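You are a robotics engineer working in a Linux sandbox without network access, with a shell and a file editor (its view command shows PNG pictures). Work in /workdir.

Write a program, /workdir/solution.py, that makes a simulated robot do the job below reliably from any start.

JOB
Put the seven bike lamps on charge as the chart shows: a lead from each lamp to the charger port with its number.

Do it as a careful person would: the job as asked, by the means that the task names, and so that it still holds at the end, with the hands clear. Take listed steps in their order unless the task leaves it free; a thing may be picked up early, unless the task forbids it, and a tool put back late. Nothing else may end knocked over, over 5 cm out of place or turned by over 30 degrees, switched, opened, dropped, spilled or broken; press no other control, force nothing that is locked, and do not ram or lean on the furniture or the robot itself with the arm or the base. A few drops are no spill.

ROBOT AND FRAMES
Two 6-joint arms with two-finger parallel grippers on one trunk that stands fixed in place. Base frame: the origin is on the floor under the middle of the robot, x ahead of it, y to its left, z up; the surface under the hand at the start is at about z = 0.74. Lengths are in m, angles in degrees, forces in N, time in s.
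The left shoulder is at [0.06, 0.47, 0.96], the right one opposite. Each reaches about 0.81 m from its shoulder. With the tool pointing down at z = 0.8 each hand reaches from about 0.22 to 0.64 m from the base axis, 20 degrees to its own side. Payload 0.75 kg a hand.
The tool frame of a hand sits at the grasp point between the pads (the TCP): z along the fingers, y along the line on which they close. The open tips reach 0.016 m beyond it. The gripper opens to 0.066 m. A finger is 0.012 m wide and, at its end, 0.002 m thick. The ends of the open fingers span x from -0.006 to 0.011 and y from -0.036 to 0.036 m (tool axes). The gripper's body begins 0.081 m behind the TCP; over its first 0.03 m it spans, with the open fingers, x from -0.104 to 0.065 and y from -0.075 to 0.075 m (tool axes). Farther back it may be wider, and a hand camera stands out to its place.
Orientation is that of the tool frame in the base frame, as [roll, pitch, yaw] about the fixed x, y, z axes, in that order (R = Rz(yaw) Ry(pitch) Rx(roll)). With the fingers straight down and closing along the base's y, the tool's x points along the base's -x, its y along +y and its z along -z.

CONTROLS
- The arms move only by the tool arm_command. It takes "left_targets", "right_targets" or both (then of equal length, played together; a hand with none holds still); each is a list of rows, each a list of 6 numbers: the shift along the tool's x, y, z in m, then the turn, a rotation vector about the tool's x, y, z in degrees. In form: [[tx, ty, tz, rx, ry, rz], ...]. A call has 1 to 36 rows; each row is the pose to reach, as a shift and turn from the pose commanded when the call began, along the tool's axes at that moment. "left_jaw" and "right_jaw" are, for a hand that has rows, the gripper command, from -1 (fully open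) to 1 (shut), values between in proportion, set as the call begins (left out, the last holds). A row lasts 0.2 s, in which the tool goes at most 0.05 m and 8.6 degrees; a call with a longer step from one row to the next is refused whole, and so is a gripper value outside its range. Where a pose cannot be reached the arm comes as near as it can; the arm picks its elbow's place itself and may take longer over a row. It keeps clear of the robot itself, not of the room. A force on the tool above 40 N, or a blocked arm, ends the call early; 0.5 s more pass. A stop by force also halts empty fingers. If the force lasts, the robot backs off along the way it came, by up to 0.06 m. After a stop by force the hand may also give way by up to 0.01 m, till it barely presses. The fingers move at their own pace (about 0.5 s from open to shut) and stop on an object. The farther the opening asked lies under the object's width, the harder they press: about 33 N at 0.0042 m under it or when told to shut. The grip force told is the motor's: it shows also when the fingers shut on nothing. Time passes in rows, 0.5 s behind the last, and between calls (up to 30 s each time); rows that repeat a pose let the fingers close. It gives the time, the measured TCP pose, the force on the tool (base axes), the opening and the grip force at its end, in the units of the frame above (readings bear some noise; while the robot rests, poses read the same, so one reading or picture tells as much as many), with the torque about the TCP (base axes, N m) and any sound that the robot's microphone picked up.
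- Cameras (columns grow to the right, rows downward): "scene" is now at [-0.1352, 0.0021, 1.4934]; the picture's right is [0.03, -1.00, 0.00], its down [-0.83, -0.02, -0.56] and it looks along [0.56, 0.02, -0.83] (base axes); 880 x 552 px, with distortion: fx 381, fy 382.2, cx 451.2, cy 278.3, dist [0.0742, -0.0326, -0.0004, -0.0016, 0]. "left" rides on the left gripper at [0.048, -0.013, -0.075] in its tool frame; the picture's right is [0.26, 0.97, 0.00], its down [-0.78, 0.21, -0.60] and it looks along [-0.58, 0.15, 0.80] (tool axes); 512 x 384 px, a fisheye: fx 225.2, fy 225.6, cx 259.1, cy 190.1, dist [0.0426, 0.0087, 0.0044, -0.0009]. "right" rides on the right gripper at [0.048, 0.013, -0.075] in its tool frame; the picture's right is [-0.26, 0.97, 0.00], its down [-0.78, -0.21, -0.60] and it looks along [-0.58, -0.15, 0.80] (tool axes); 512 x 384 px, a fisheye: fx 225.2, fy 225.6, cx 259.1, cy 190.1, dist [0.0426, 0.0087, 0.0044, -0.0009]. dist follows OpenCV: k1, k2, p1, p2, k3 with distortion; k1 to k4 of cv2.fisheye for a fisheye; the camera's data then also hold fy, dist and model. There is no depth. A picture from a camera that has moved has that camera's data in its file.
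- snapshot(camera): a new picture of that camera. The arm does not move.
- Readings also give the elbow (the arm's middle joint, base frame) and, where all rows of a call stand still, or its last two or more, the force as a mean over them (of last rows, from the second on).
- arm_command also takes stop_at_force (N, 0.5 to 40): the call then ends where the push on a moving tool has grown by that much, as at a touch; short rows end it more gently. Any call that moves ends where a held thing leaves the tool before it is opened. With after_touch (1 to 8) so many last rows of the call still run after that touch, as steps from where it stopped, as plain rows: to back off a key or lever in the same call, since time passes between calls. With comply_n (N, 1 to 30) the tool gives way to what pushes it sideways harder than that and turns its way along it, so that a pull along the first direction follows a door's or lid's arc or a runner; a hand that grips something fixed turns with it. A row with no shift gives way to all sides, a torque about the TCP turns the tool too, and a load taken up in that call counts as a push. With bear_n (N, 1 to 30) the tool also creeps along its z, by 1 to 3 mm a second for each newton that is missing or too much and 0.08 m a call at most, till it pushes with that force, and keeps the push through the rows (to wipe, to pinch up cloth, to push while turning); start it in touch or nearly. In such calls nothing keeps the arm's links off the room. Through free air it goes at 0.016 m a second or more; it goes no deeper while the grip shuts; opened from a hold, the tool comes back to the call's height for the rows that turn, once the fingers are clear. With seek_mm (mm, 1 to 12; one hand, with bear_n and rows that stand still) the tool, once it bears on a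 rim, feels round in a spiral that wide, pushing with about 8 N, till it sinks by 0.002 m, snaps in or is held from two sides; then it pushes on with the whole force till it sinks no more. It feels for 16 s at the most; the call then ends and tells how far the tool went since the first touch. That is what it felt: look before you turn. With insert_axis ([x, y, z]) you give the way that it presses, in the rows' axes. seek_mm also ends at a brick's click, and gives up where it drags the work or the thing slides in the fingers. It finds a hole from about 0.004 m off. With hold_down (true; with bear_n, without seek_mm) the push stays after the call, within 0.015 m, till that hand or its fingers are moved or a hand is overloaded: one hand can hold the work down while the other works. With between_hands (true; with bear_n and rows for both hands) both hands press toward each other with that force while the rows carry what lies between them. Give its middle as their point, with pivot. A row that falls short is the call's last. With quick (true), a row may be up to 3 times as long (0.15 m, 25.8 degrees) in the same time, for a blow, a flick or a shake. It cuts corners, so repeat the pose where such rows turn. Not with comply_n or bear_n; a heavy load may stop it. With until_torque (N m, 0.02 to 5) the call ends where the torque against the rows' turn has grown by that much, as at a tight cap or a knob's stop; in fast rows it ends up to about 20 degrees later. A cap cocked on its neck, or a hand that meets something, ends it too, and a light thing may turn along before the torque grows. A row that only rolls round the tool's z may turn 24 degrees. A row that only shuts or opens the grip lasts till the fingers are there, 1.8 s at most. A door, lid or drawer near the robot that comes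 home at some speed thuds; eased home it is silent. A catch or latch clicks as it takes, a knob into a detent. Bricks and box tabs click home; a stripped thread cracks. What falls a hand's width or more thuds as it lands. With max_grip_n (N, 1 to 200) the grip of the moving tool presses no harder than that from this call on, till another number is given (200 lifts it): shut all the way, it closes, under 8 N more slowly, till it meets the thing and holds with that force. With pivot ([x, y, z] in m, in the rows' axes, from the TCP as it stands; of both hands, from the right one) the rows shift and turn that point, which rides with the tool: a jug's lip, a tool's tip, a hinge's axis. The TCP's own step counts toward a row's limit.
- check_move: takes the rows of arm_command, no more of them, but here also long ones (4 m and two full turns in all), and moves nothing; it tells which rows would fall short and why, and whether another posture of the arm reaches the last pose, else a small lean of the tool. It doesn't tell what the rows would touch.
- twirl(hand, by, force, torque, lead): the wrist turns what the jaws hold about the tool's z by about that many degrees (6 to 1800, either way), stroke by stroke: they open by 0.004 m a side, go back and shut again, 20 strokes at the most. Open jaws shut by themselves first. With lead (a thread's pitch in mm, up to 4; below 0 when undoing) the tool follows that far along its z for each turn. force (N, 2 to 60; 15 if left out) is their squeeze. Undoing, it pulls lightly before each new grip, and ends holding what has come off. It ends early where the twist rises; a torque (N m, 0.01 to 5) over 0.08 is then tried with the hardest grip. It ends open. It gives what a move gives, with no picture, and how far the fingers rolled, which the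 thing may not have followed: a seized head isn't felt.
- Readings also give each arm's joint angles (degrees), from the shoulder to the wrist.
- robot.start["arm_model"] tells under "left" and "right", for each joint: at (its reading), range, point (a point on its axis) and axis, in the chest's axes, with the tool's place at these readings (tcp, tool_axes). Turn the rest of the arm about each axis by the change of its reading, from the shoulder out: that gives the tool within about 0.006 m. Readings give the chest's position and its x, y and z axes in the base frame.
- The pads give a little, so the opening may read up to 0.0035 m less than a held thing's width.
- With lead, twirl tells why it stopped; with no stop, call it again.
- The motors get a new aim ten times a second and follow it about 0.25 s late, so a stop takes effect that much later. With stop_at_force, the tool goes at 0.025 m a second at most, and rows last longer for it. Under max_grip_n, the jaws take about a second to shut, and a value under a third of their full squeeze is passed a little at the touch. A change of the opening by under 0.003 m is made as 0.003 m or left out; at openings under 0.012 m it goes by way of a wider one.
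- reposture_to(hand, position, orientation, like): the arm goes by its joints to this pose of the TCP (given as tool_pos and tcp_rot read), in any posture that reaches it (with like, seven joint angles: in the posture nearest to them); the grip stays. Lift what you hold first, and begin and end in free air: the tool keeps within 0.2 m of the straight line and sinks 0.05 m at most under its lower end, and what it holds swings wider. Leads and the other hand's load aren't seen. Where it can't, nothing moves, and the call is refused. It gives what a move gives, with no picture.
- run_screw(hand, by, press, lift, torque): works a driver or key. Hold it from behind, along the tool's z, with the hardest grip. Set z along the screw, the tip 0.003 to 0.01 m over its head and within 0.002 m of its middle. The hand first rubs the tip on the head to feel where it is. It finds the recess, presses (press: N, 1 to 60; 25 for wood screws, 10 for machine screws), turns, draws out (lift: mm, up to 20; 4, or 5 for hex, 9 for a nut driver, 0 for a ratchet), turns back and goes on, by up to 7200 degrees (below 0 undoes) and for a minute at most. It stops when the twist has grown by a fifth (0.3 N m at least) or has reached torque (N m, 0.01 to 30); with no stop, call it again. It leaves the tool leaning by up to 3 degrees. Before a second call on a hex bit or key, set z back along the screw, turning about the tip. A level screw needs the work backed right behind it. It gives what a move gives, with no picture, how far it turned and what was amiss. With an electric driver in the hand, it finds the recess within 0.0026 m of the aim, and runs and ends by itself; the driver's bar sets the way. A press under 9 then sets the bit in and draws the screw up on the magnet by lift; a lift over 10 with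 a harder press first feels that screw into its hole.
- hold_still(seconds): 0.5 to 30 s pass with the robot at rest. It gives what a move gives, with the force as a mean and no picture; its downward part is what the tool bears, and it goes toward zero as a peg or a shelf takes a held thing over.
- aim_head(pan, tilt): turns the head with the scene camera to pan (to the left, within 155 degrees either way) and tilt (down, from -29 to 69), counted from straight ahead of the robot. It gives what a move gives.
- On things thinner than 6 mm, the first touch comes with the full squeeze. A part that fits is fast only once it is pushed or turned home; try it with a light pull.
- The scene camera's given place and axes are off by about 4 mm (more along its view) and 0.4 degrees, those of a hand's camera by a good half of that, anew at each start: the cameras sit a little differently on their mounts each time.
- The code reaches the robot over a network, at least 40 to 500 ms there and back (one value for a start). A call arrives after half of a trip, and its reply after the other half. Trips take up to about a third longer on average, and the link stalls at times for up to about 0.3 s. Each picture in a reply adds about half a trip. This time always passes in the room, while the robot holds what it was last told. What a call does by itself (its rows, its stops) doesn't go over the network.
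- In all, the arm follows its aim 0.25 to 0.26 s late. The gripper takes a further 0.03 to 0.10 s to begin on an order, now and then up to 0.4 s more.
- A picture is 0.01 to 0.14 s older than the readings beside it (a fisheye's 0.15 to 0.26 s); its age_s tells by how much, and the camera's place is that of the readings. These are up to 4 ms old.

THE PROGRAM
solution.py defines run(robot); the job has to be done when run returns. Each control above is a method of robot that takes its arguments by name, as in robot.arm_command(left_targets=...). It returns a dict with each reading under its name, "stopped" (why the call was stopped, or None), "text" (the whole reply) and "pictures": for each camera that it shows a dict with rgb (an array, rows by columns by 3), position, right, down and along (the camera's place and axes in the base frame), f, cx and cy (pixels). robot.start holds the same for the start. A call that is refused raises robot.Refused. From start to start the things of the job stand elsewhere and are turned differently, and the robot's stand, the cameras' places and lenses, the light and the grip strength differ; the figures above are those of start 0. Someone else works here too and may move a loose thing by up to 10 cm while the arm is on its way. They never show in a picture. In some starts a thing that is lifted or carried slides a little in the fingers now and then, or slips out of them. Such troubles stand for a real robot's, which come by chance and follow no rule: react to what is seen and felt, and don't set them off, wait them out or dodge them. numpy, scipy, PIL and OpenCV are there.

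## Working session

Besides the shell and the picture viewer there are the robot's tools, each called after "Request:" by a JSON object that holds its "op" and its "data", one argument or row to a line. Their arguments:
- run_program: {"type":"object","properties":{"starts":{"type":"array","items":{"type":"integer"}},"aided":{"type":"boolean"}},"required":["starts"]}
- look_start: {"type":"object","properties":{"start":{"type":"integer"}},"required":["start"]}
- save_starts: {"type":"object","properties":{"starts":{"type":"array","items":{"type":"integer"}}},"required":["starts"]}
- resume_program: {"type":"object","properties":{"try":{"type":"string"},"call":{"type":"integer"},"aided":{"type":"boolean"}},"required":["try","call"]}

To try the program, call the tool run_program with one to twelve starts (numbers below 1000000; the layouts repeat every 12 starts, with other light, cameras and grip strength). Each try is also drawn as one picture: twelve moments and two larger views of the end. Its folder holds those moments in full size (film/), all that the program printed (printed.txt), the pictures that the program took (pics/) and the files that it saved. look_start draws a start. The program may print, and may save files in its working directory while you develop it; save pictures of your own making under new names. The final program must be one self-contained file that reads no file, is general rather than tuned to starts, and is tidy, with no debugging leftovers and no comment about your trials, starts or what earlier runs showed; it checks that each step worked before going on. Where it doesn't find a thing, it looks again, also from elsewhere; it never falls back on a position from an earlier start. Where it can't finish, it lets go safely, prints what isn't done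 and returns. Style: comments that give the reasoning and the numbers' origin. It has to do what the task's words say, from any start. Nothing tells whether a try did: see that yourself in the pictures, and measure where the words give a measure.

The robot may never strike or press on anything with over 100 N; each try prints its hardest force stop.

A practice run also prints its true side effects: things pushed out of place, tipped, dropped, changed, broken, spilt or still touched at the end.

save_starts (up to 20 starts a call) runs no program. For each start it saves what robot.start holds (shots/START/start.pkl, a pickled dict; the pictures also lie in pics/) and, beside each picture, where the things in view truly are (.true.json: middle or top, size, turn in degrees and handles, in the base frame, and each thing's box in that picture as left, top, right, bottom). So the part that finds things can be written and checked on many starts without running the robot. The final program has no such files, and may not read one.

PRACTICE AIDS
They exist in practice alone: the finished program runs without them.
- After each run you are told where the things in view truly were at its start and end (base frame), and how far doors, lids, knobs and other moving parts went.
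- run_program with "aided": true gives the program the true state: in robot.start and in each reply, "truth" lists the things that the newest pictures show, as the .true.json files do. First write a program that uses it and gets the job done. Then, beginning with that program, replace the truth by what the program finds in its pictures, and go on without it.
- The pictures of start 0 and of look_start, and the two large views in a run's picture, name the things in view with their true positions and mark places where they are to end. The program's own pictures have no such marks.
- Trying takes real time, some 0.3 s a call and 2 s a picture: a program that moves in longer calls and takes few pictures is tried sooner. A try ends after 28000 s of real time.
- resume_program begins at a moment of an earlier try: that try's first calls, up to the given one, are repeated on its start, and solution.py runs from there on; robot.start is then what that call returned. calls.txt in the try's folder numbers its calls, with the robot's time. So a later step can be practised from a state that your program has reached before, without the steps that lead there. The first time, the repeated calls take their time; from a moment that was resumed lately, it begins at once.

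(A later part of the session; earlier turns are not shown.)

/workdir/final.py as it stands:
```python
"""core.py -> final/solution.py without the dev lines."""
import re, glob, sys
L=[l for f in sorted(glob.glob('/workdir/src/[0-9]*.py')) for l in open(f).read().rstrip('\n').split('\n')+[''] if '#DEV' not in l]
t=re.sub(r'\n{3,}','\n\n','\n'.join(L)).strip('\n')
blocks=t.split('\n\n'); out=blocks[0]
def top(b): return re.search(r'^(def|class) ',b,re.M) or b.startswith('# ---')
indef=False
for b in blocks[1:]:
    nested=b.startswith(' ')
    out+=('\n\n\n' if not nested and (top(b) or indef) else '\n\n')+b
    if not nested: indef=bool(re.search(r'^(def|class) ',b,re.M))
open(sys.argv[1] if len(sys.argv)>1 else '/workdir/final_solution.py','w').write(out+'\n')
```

```bash
cd /workdir; ls; python summ.py 027 | tail -40
```

```text
__pycache__
an25.py
an25b.py
an25c.py
at.py
ba.py
blob.py
build.sh
c2.py
c3.py
cl.py
comments17.py
comments8.py
core.py
core018.py
core019.py
core022.py
core023.py
core026.py
core027.py
core_pre.py
data
data22
data23
det.py
dev.py
devlib.py
ds.py
dump.py
dump22.py
dump23.py
ed.py
ev23.py
ev23b.py
ev_pair.py
exp.py
exp2.py
exp3.py
exp4.py
exp5.py
exp6.py
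exp_hoist.py
f2.py
f3.py
f4.py
f5.py
feat.py
films.py
fin.py
final.py
final027.py
final_solution.py
fitarm.py
fuzz.py
hv.py
hv2.py
land.py
land2.py
land3.py
lay.py
lay12.py
lg.sh
lib.py
mont.py
noh.py
pics
plan.py
raw.py
runs
scenes.py
seq.py
shots
show.py
sm.py
solution.py
src
src_012
src_014
src_015
src_018
src_019
src_022
src_023
src_026
src_027
src_pre
st.py
start0
summ.py
sv.py
t1.py
t10.py
t11.py
t2.py
t3.py
t4.py
t5.py
t6.py
t7.py
t8.py
t9.py
tk.py
w1.py
w2.py
whites.py
wrap1.py
yaw23.py
start138 vvvvvvvvvv  ; room v shWw v g16.8 lay vv  ; 103 R8: v g10.5 K!  ; 132 Bw0: v g16.8 od! v  ; 171 R10: v g10.5 K!  ; 206 Bw2: v g16.8 od! v  ; 243 Bw1: v g16.8 od!  ; 278 R7: v g10.5 k ddddd! v shBw v g16.8 lay vvvvvvv  ; 413 Bw3: v g16.8 odd!  ; 449 R9: v g10.5 K! v  ; 487 Ww5: v g16.8 odd!  ; 523 S11: vv g11.9 odd! v  ; 564 Ww6: v g16.8 od!  ; 597 S12: v g11.9 od! rg dddddd v shWw v g16.8 lay v  ; 718 Ww4: v g16.8 odd!  ; 757 S13: v g11.9 od! CHECK DOUBTFUL black wide 0 END 14 sim 816 real 3911
start139 vvvvvv  ; room v shWw v g16.8 lay v  ; room v shBw g16.8 lay vv  ; 125 Bw0: v g16.8 odd!  ; 158 R8: v g10.4 K! v  ; 192 Bw1: v g16.8 od!  ; 225 R7: v g10.4 k o k ddddd! rg dddddd v  ; 349 R10: v g10.4 K!  ; 380 Bw2: v g16.8 od! v shBw v g16.8 lay vv  ; 470 Bw3: v g16.8 odd!  ; 504 R9: v g10.4 K! v  ; 541 S11: v g11.8 odd!  ; 581 Ww5: v g16.8 odd! v  ; 619 Ww6: v g16.8 odd!  ; 654 S12: v g11.8 od! v shWw v g16.8 lay v  ; 747 S13: v g11.8 od! rg dddddd  ; 805 Ww4: v g16.8 odd! CHECK DOUBTFUL black wide 0 END 14 sim 868 real 4596
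start140 vvvvvv  ; room v shWw v g16.8 lay v  ; room v shBw g16.8 lay vv  ; 123 R8: v g10.6 K!  ; 160 Bw0: v g16.8 od! v  ; 195 R10: v g10.6 K!  ; 236 Bw2: v g16.8 oddd! v shBw g16.8 lay vv  ; 327 Bw3: v g16.8 odd!  ; 361 R9: v shR g10.6 lay | v g10.6 K! v  ; 427 R7: v g10.6 K!  ; 461 Bw1: v g16.8 odd! v  ; 498 S11: v g11.9 oddd!  ; 538 Ww5: v g16.8 odd! v  ; 574 Ww6: v g16.8 oddd! rg dddddd  ; 633 S12: v g11.9 odd! v shWw v g16.8 lay v  ; 725 S13: v g11.9 o k dddddd odddddd k dddddd lay | v g11.9 o K!  ; 959 Ww4: vv g17.2 od! CHECK DOUBTFUL black wide 0 END 14 sim 1020 real 5296
start141 vvvvvv  ; room vvvv shWw v g16.8 lay vv  ; 104 R8: v g10.5 K!  ; 150 Bw0: v g16.8 od! v  ; 190 R10: v g10.5 K!  ; 229 Bw2: v g16.8 od! v  ; 270 Bw1: v g16.8 odd!  ; 310 R7: v g10.5 K! v shBw v g16.8 lay vv  ; 415 Bw3: v g16.8 odd!  ; 454 R9: v shR g4.3 lay | v g10.5 K! vvvv  ; 543 S11: v g12.1 od!  ; 580 Ww5: v g16.8 odd! v  ; 622 Ww6: v g16.8 odd!  ; 661 S12: v g11.7 od! vvvv shWw v g16.8 lay vvvvv  ; 778 S13: v g12.1 od!  ; 818 Ww4: v g16.8 od! CHECK DOUBTFUL black wide 0 END 14 sim 888 real 4053
start142 vvvvvvvvvv  ; room v shWw v g16.7 lay v  ; 104 R8: v g10.6 K!  ; 142 Bw0: v g16.7 od! v  ; 181 Bw1: v g16.7 odd!  ; 221 R7: v g10.3 K! v  ; 260 R10: v g10.6 K!  ; 299 Bw2: v g16.7 od! v shBw v g16.7 lay v  ; 391 Bw3: v g16.7 od!  ; 425 R9: v g10.3 K! v  ; 463 S11: v g11.8 od!  ; 502 Ww5: v g16.7 odd! v  ; 541 Ww6: v g16.7 o K!  ; 599 S12: v g11.8 od! v shWw v g16.7 lay v  ; 695 S13: v g11.8 odddd! rg dddddd  ; 765 Ww4: v g16.7 odd! CHECK DOUBTFUL black wide 0 END 14 sim 833 real 3876
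start143 vvvvvv  ; room v shWw v g16.8 lay vv  ; 87 Bw2: v g16.8 odd!  ; 123 R10: v g10.5 K! v  ; 160 Bw0: v g16.8 odd!  ; 197 R8: v g10.4 K! v  ; 246 Bw3: v g16.8 odd!  ; 281 R9: v g10.5 K! v shBw v g16.8 lay vv  ; 377 Bw1: v g16.8 od!  ; 412 R7: v g10.5 K! v  ; 455 S11: v shWw g17.0 lay | v g11.9 od!  ; 528 Ww5: v g16.8 od! v  ; 567 Ww6: v g16.8 odd!  ; 603 S12: v g11.9 od! v shWw v g16.8 lay v  ; 698 S13: v g11.9 o K!  ; 746 Ww4: v g16.8 odd! CHECK DOUBTFUL black wide 0 END 14 sim 811 real 3847
start144 vvvvvv  ; room v shWw v g16.8 lay vv  ; 99 R10: v g10.6 K!  ; 137 Bw2: v g16.8 odd! v  ; 182 Bw0: v g16.8 odd!  ; 226 R8: v g10.6 K! v  ; 270 Bw3: v g16.8 odd!  ; 310 R9: v shR g4.3 lay | v g10.6 K! v shBw v g16.8 lay vv  ; 437 Bw1: v g16.8 odd!  ; 476 R7: v g10.6 K! v  ; 524 S11: v g11.9 oddddd! rg dddddd  ; 606 Ww5: v g16.8 od! v  ; 646 Ww6: v g16.8 od!  ; 683 S12: v g11.9 oddd! rg dddddd v shWw v g16.8 lay v  ; 819 S13: v g11.9 od!  ; 857 Ww4: v g16.8 od! CHECK DOUBTFUL black wide 0 END 14 sim 926 real 4471
start145 vvvvvvvvvv  ; room v shWw v g16.8 lay vv  ; 105 R8: v g10.6 K!  ; 145 Bw0: v g16.8 odd! v  ; 184 Bw2: v g16.8 od!  ; 218 R10: vvvv g10.6 K! v  ; 267 Bw1: v g16.8 odd!  ; 304 R7: v g10.1 K! v shBw g16.8 lay vv  ; 397 Bw3: v g16.8 odd!  ; 432 R9: v shR g10.6 lay | v g10.6 K! v  ; 506 S11: v g12.0 od!  ; 543 Ww5: v g16.8 odd! v  ; 581 Ww6: v g16.8 odd! rg dddddd  ; 639 S12: v g12.0 od! v shWw v g16.8 lay v  ; 734 S13: v g12.0 od!  ; 768 Ww4: v g16.8 od! CHECK DOUBTFUL white wide 6 rg dddddd DOUBTFUL black wide 0 rg dddddd rg dddddd END 14 sim 914 real 4636
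start146 vvvvvvvvvv  ; room v shWw v g16.9 lay vv  ; 114 Bw0: v g16.9 od!  ; 150 R8: v g10.4 K! v  ; 196 R10: v g10.7 K!  ; 239 Bw2: v g16.9 odd! v shBw v g16.9 lay vvvvv  ; 353 Bw3: v g16.9 od!  ; 389 R9: v shR g10.4 lay | v g10.4 k dd! rg dddddd v shR g10.4 lay  ; 526 Bw1: v g16.9 odd!  ; 569 R7: v g10.4 K!  ; room v shWw g16.9 lay v  ; 652 S11: v g12.0 od!  ; 689 Ww5: vv g16.9 od! v  ; 730 Ww6: v g16.9 od!  ; 767 S12: v g12.0 od! v shWw v g16.9 lay v  ; 869 S13: v g12.0 od!  ; 908 Ww4: v g16.9 oddd! CHECK DOUBTFUL black wide 0 END 14 sim 984 real 4661
start147 vvvvvv  ; room v shWw v g11.7 lay vvvv  ; room v shBw g16.8 lay vvvv  ; 161 Bw0: vvvv g16.8 odd!  ; 211 R8: vvvv g10.5 K! v  ; 271 R10: v g10.5 K!  ; 312 Bw2: v g16.8 od! v shBw g16.8 lay v  ; 407 Bw3: v g16.8 odd!  ; 447 R9: v shR g10.5 lay | v g10.5 K! v  ; 521 Bw1: v g16.8 od!  ; 560 R7: v g10.5 k ddddd! v  ; 629 S11: v g11.7 oddd!  ; 676 Ww5: v g16.8 odd! v  ; 721 Ww6: v g16.8 odd!  ; 762 S12: v g12.0 od! v shWw v g16.8 lay v  ; 867 S13: v g11.7 odd K!  ; 927 Ww4: v g16.8 odd! CHECK DOUBTFUL black wide 0 END 14 sim 1003 real 4717
start148 vvvvvv  ; room v shWw v g16.8 lay vvv  ; room v shBw g16.8 lay vvvvvvvv  ; 159 Bw0: vvvv g8.9 shBw g10.6 lay | v g16.8 odd!  ; 255 R8: v g10.2 K! v  ; 300 R10: v g10.6 K!  ; 340 Bw2: v g16.8 odd! v shBw g16.8 lay vv  ; 434 Bw3: v g16.8 odd!  ; 471 R9: v g10.6 K! v  ; 513 R7: v g10.6 K!  ; 557 Bw1: v g16.8 od! v  ; 599 Ww5: v g16.8 odd!  ; 635 S11: v g11.9 od! v  ; 669 Ww6: v g16.8 od!  ; 702 S12: v g11.9 od! v shWw v g16.8 lay v  ; 798 S13: v g11.9 odd!  ; 836 Ww4: v g16.8 od! CHECK END 14 sim 896 real 4202
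start149 vvvvvv  ; room v shWw v g16.8 lay  ; room v shWw g11.8 lay vv  ; room v shBw g16.8 lay vvvv shBw g16.8 lay vvv  ; 245 Bw2: v g16.8 odd!  ; 282 R10: v g10.4 K! v  ; 332 Bw0: v g16.9 odd!  ; 370 R8: v g10.4 K! v shBw v g16.8 lay vv  ; 470 Bw3: v g16.9 odd!  ; 507 R9: v g10.3 k d o k ddddd! v shBw v g16.8 lay vv  ; 681 Bw1: vv shBw g16.9 lay | v g16.8 od!  ; 763 R7: v g10.4 k d! v  ; 811 Ww5: v g16.8 odd! rg dddddd  ; 875 S11: v g11.8 od! v  ; 910 Ww6: v g16.8 odd!  ; 947 S12: v g11.8 od! v shWw v g16.9 lay v  ; 1045 S13: v g11.8 od! rg dddddd  ; 1106 Ww4: v g16.8 odd! CHECK DOUBTFUL black wide 3 rg dddddd DOUBTFUL black wide 0 DOUBTFUL round 9 rg dddddd END 14 sim 1231 real 6431
```

```bash
cd /workdir; python final.py; diff final_solution.py final027.py && echo same; wc final_solution.py; sed -n 1,330p final_solution.py
```

```text
same
  2033  15999 115533 final_solution.py
"""Put seven bike lamps on charge: a lead from each lamp to the charger port with its number.

The chart asks for black leads at the black lamps, white leads at the red ones, and the wide plugs in the charger, pushed home.

1. The station (charger and lamps) is found in the scene camera's picture.
2. A socket forgives about 1 mm, while an arm is off by up to 20. So each arm is calibrated against the station's sockets and
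   digits in its own camera, and again in every later picture that shows some of them.
3. The plugs are found by their outlines and paired into leads; each lamp's label is matched to a port's digit.
4. Lead by lead, in an order that keeps the loose plugs uncovered, each end is gripped, measured in the fingers, felt into its
   socket and driven home. A lead that is in the way or out of reach is lifted till it hangs free, and laid down elsewhere.
5. All fourteen plugs are looked over, and any that stands out is pushed again.

Lengths are in m, angles in degrees and forces in N, unless marked MM. A pose is (position, rotation matrix); a place on the
table is [x, y, heading]. The sizes of station, plugs and fingers are measured from the cameras' pictures. The weights in the
costs are set by judgement, on a scale on which 1 is a slight drawback and 10 a likely failure.
"""
import collections
import contextlib
import copy
import functools
import itertools
import re
import types

import cv2
import numpy as np
from scipy.optimize import least_squares, linear_sum_assignment
from scipy.spatial.transform import Rotation

MM = 1e-3
TABLE = 0.74  # the table's height, from the robot's description
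UP = np.array([0.0, 0.0, 1.0])


# ---------------------------------------------------------------- geometry
def turn(axis, degrees):
    c, s = np.cos(np.radians(degrees)), np.sin(np.radians(degrees))
    return np.array({'x': [[1, 0, 0], [0, c, -s], [0, s, c]],
                     'y': [[c, 0, s], [0, 1, 0], [-s, 0, c]],
                     'z': [[c, -s, 0], [s, c, 0], [0, 0, 1]]}[axis])


def from_rotvec(degrees):
    return cv2.Rodrigues(np.radians(np.asarray(degrees, float)))[0]


def to_rotvec(R):
    return Rotation.from_matrix(R).as_rotvec(degrees=True)


def nearest_rotation(matrix):
    u, _, vt = np.linalg.svd(matrix)
    return u @ vt


def attitude(heading, lean):
    """The tool with its fingers down, leaning forward by `lean`, and closing across `heading`."""
    return turn('z', heading) @ turn('y', -lean) @ np.diag([-1.0, 1.0, -1.0])


def between(poses, step, degrees):
    """Poses along the straight legs through `poses` (the first left out), no farther apart than given."""
    for (pa, Ra), (pb, Rb) in zip(poses, poses[1:]):
        swing = to_rotvec(Ra.T @ Rb)
        n = int(max(1, np.ceil(np.linalg.norm(pb - pa) / step), np.ceil(np.linalg.norm(swing) / degrees)))
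        for i in range(1, n + 1):
            yield pa + (pb - pa) * i / n, Ra @ from_rotvec(swing * i / n)


def heading_vector(heading):
    return turn('z', heading)[:, 0]


def wrap(degrees):
    return (degrees + 180.0) % 360.0 - 180.0


# The arm's dimensions, from robot.start['arm_model']. The upper arm is cranked: the elbow lies CRANK degrees off its axis.
SHOULDER = {'left': np.array([0.06, 0.47, 0.96]), 'right': np.array([0.06, -0.47, 0.96])}
UPPER_ARM, CRANK, FOREARM, WRIST = 0.306, 11.31, 0.300, 0.200


def forward(side, q):
    """The tool's pose for the six joint angles `q`: waist, shoulder, elbow, and the wrist's roll, pitch and roll."""
    base = turn('z', q[0])
    elbow = SHOULDER[side] + base @ turn('y', q[1] + CRANK)[:, 2] * UPPER_ARM
    fore = base @ turn('y', q[1] + q[2])
    R = fore @ turn('z', q[3]) @ turn('y', q[4]) @ turn('z', q[5])
    return elbow + fore[:, 2] * FOREARM + R[:, 2] * WRIST, R


def inverse(side, p, R):
    """The joint angles for a pose, with the elbow up. The three wrist axes meet in a point, which the first three joints
    place."""
    w = p - R[:, 2] * WRIST - SHOULDER[side]
    azimuth = np.degrees(np.arctan2(w[1], w[0]))
    e = np.arccos(np.clip((w @ w - UPPER_ARM ** 2 - FOREARM ** 2) / (2 * UPPER_ARM * FOREARM), -1, 1))
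    s = np.arctan2(np.hypot(w[0], w[1]), w[2]) - np.arctan2(FOREARM * np.sin(e), UPPER_ARM + FOREARM * np.cos(e))
    e, s = np.degrees(e), np.degrees(s)
    M = (turn('z', azimuth) @ turn('y', s + e)).T @ R
    wrist = np.degrees([np.arctan2(M[1, 2], M[0, 2]), np.arccos(np.clip(M[2, 2], -1, 1)), np.arctan2(M[2, 1], -M[2, 0])])
    return np.r_[azimuth, s - CRANK, e + CRANK, wrist]


class Camera:
    """A picture with its lens and its place. `clear` is 1 where it shows the room. `shade[white]` is an image in which a plug of
    that colour is darker than the table; for white ones it is the least of the three colours, which saturates last."""
    def __init__(self, picture):
        self.rgb = picture['rgb']
        self.grey = self.rgb.astype(np.float32).mean(2)
        self.shade = {False: cv2.GaussianBlur(self.grey, (0, 0), 0.6),
                      True: -cv2.GaussianBlur(self.rgb.min(2).astype(np.float32), (0, 0), 0.6)}
        self.brightest = np.percentile(-self.shade[True], 99.9)
        self.clear = np.ones_like(self.grey)
        self.p = np.array(picture['position'], float)
        self.R = nearest_rotation(np.array([picture['right'], picture['down'], picture['along']], float).T)
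        self.f = np.array([picture['f'], picture['fy']])
        self.c = np.array([picture['cx'], picture['cy']])
        self.k = np.array(picture['dist'], float)
        self.fisheye = picture['model'] == 'fisheye'

    def placed(self, p, R):
        """The same picture, as taken from another pose."""
        other = copy.copy(self)
        other.p, other.R = p, R
        return other

    def _lens(self, X):
        """From the camera's axes to pixels, by OpenCV's models."""
        k = self.k
        if self.fisheye:
            r = np.hypot(X[..., 0], X[..., 1]) + 1e-12
            t = np.arctan2(r, X[..., 2])
            t2 = t * t
            gain = t * (1 + t2 * (k[0] + t2 * (k[1] + t2 * (k[2] + t2 * k[3])))) / r
            return X[..., :2] * gain[..., None] * self.f + self.c
        x, y = X[..., 0] / X[..., 2], X[..., 1] / X[..., 2]
        # Beyond the picture's corners (2.2) the polynomial would fold back into it.
        r2 = np.minimum(x * x + y * y, 2.2)
        gain = 1 + r2 * (k[0] + r2 * (k[1] + r2 * k[4]))
        return np.stack([x * gain + 2 * k[2] * x * y + k[3] * (r2 + 2 * x * x),
                         y * gain + k[2] * (r2 + 2 * y * y) + 2 * k[3] * x * y], -1) * self.f + self.c

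    def project(self, P):
        return self._lens((np.asarray(P, float) - self.p) @ self.R)

    def rays(self, uv):
        uv = np.asarray(uv, float)
        m, k = (uv - self.c) / self.f, self.k
        if self.fisheye:
            d = np.linalg.norm(m, axis=-1) + 1e-12
            t = d
            for _ in range(10):
                t2 = t * t
                t = d / (1 + t2 * (k[0] + t2 * (k[1] + t2 * (k[2] + t2 * k[3]))))
            v = np.concatenate([m * (np.sin(t) / d)[..., None], np.cos(t)[..., None]], -1)
        else:
            v = np.concatenate([m, np.ones_like(m[..., :1])], -1)
            for _ in range(10):
                v[..., :2] += (uv - self._lens(v)) / self.f
        return v @ self.R.T

    def on_plane(self, uv, point, normal):
        v = self.rays(uv)
        return self.p + v * (((point - self.p) @ normal) / (v @ normal))[..., None]

    def sample(self, P, image=None, outside=0):
        """The image's values at a 2-D grid of points in space."""
        uv = self.project(P).astype(np.float32)
        return cv2.remap(self.grey if image is None else image, uv[..., 0], uv[..., 1], cv2.INTER_LINEAR, borderValue=outside)


# ---------------------------------------------------------------- outlines
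def silhouette(camera, solids, p, R):
    """About 110 points along the outline of a union of convex solids: (model points, outward normals in the picture, solid's
    index)."""
    hulls = []
    for cloud in solids:
        uv = camera.project(p + cloud @ R.T)
        ring = cv2.convexHull(uv.astype(np.float32), returnPoints=False)[:, 0]
        ring = np.r_[ring, ring[0]]
        side = np.diff(uv[ring], axis=0)
        length = np.linalg.norm(side, axis=1) + 1e-9
        hulls.append((cloud[ring], uv[ring], np.stack([side[:, 1], -side[:, 0]], 1) / length[:, None], np.r_[0, np.cumsum(length)]))
    spacing = sum(h[3][-1] for h in hulls) / 110
    parts = []
    for k, (corners, uv, normals, run) in enumerate(hulls):
        s = np.arange(spacing / 2, run[-1], spacing)
        i = np.searchsorted(run, s) - 1
        t = ((s - run[i]) / (run[i + 1] - run[i]))[:, None]
        at = uv[i] + t * (uv[i + 1] - uv[i])
        free = np.ones(len(s), bool)
        for other in hulls[:k] + hulls[k + 1:]:
            free &= np.einsum('nma,ma->nm', at[:, None] - other[1][None, :-1], other[2]).max(1) > 0.8
        parts.append(((corners[i] + t * (corners[i + 1] - corners[i]))[free], normals[i][free], np.full(free.sum(), k)))
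    return [np.concatenate(column) for column in zip(*parts)]


def fit_outline(camera, shade, outline, pose, guess, spread, rounds, faint, pull=0.01):
    """Pose numbers for which the outline runs from low `shade` inside to high outside, and how well it does (0 to 1). Cables
    cross the outline and give false edges, so this is a search by samples, which narrows round its best twentieth or so, rather
    than a descent. An edge counts fully once it is well above `faint`, so that one strong edge cannot outvote the rest; `pull`
    holds to the guess."""
    rng = np.random.default_rng(0)
    guess, spread = np.array(guess, float), np.array(spread, float)
    x, root = guess, np.diag(spread)
    for round_ in range(rounds):
        if round_ % 2 == 0:
            points, normals, weights = outline(*pose(x))
            def pixels(x):
                p, R = pose(x)
                return camera.project(p + points @ R.T)
            x0, base = x, pixels(x)
            slope = np.stack([(pixels(x + d) - base).ravel() for d in np.diag(spread) * 0.1]) / (0.1 * spread[:, None])
            near = np.round(base + 4 * normals).astype(int).clip(0, np.array(shade.shape[::-1]) - 1)
            level = faint(np.percentile(np.abs(shade[near[:, 1], near[:, 0]]), 65))
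        tries = np.vstack([x, x + rng.standard_normal((400 if round_ < 2 else 150, len(x))) @ root])
        uv = base + ((tries - x0) @ slope).reshape(len(tries), -1, 2)
        reach = np.clip(0.6 * np.linalg.norm(root @ slope) / np.sqrt(2 * len(base)), 1.0, 3.0)
        inner, outer = (cv2.remap(shade, (uv + s * reach * normals).astype(np.float32), None, cv2.INTER_LINEAR) for s in (-1, 1))
        edge = (outer - inner) / np.hypot(outer - inner, level)
        match = edge @ weights / weights.sum()
        best = np.argsort(pull * (((tries - guess) / spread) ** 2).sum(1) - match)[:20]
        rank = np.linspace(1, 0.1, 20) ** 2
        x = rank @ tries[best] / rank.sum()
        root = np.linalg.cholesky(np.cov(tries[best].T) * 1.3 + 0.1 * root.T @ root).T
    return x, match[best[0]]


def finger_outline(gap):
    """Points (tool axes) on the edges of the last 25 mm of both fingers."""
    t = np.linspace(0, 1, 14)[:, None]
    rear, front = np.array([8.1, gap / 2 / MM + 0.1, 16.5]), np.array([-1.8, gap / 2 / MM - 0.2, 15.9])
    corners = [rear + 25 * np.array([0.2, 0.43, -1]), rear, front, front + 25 * np.array([-0.34, 0.09, -1])]
    edges = [a + (b - a) * (0.08 + 0.84 * t) for a, b in zip(corners, corners[1:])]
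    return [edge * [1, side, 1] * MM for side in (1, -1) for edge in edges]


def find_mount(camera, gap):
    """`camera` is given in tool axes. The shift of its mount (mm) that puts the fingers where it sees them, and the match. The
    mount is off mostly along the view."""
    edges = finger_outline(gap)
    normals = []
    for k, edge in enumerate(edges):
        along = np.gradient(camera.project(edge), axis=0)
        normals.append((-1 if k < 3 else 1) * along[:, ::-1] * [1, -1] / np.linalg.norm(along, axis=1)[:, None])
    points, normals = np.vstack(edges), np.vstack(normals)
    shift, match = fit_outline(camera, cv2.GaussianBlur(camera.grey, (0, 0), 0.7), lambda p, R: (points, normals, np.ones(len(points))),
                               lambda x: (-camera.R @ x * MM, np.eye(3)), [0, 0, 0], [1.6, 1.6, 3.5],
                               rounds=10, faint=lambda ground: 0.35 * ground + 2, pull=0.003)
    return camera.R @ shift, match


def finger_solids(gap):
    """Both fingers (tool axes), each as a wedge and the thicker root behind it."""
    wedge = [(8.1, 0, 16.4), (-1.8, 0, 16), (8.1, 1, 16.4), (-1.8, 1, 16), (21, 4, -50), (21, 28, -50), (-24, 4, -50), (-24, 9, -50)]
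    root = [(x, y, z) for x, z in ((20, -38), (26, -43), (29, -50), (29, -80), (-30, -80), (-22, -50)) for y in (5, 28)]
    return [(np.array(solid) + [0, gap / 2 / MM, 0]) * [1, side, 1] * MM for solid in (wedge, root) for side in (1, -1)]


def cover(camera, solids, p, R, grow):
    """The pixels that the solids hide, widened by `grow` pixels."""
    mask = np.zeros(camera.grey.shape, np.uint8)
    for cloud in solids:
        # The fisheye bends long edges, so a solid with few corners gets their midpoints too.
        points = (cloud[:, None] + cloud[None]).reshape(-1, 3) / 2 if len(cloud) < 20 else cloud
        ring = cv2.convexHull(np.round(camera.project(p + points @ R.T) * 16).astype(np.int32))
        cv2.fillConvexPoly(mask, ring, 1, shift=4)
    return cv2.dilate(mask, cv2.getStructuringElement(cv2.MORPH_ELLIPSE, (2 * grow + 1,) * 2))


def open_view(camera, gap):
    """1 where a hand's picture shows the room, 0 on its fingers and outside the fisheye's circle."""
    v, u = np.indices(camera.grey.shape)
    inside = np.hypot(u - camera.c[0], v - camera.c[1]) < 1.12 * camera.f[0]
    return (inside & (cover(camera, finger_solids(gap), np.zeros(3), np.eye(3), 1) == 0)).astype(np.float32)


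# ---------------------------------------------------------------- station
# The station's axes: origin on the table under the middle port, x into the sockets, y to the left. All sockets lie in the plane x
# = 0. Sockets 0 to 6 are the ports 1 to 7; 7 to 10 are the black lamps and 11 to 13 the red ones, from left to right. A mark is a
# dark patch in that plane: a socket, or the digit over a port (its centre of ink).
PORT_Z, LAMP_Z = 30 * MM, 52 * MM
PORTS = np.array([[0, (3 - k) * 32 * MM, PORT_Z] for k in range(7)])
LAMPS = np.array([[0, y * MM, LAMP_Z] for y in (360, 300, 240, 180, -180, -240, -300)])
DIGITS = PORTS + np.c_[np.zeros(7), [0.2, 0.5, -0.5, -0.5, 0.2, 0.4, -0.2], [18.7, 19, 19.3, 19.2, 19.6, 19.1, 21.1]] * MM
MARKS = np.vstack([PORTS, LAMPS, DIGITS])
MARK_SIZE = np.array([[13, 5.5]] * 7 + [[5.5, 5.5]] * 4 + [[9.5, 4]] * 3 + [[10, 14]] * 7) * MM


class Station:
    def __init__(self, x, y, heading):
        self.origin, self.heading = np.array([x, y, TABLE]), heading
        self.R = turn('z', heading)
        self.inward = self.R[:, 0]

    def world(self, local):
        return self.origin + np.asarray(local, float) @ self.R.T

    def local(self, world):
        return (np.asarray(world, float) - self.origin) @ self.R


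def dark_marks(camera, station, margin, step=0.5 * MM):
    """The dark patches of a mark's size in the station's face, looked for `margin` beyond it: rows of [column, row, width,
    height]. The picture is laid flat on the face first, so that sizes are true and the centres free of perspective."""
    Y, Z = np.meshgrid(np.arange(-0.33 - margin, 0.39 + margin, step), np.arange(0.016 - margin, 0.070 + margin, step))
    face = camera.sample(station.world(np.stack([np.zeros_like(Y), Y, Z], -1)))
    size = int(10 * MM / step) | 1
    ground = cv2.morphologyEx(face, cv2.MORPH_CLOSE, np.ones((size, size), np.uint8))
    shade = face / np.maximum(ground, 1)
    # A mark has under 0.62 of the brightness round it.
    count, labels, stats, _ = cv2.connectedComponentsWithStats(((shade < 0.62) & (ground > 35)).astype(np.uint8))
    found = []
    for i in range(1, count):
        x, y, w, h, area = stats[i]
        if not (2 * MM < w * step < 19 * MM and 1.5 * MM < h * step < 21 * MM):
            continue
        box = np.s_[max(y - 5, 0):y + h + 5, max(x - 5, 0):x + w + 5]
        blob = (labels[box] == i).astype(np.uint8)
        rim = cv2.dilate(blob, np.ones((5, 5), np.uint8))
        ring = cv2.dilate(rim, np.ones((3, 3), np.uint8)) > rim
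        # One that touches another dark thing, such as a cable or a finger, has no true centre.
        if np.percentile(face[box][ring], 8) < 0.62 * np.median(ground[box][blob > 0]):
            continue
        weight = rim * np.clip(0.85 - shade[box], 0, 0.5)
        centre = [0, (weight * Y[box]).sum() / weight.sum(), (weight * Z[box]).sum() / weight.sum()]
        found.append(np.r_[camera.project(station.world(centre)), w * step, h * step])
    return np.array(found).reshape(-1, 4)
```

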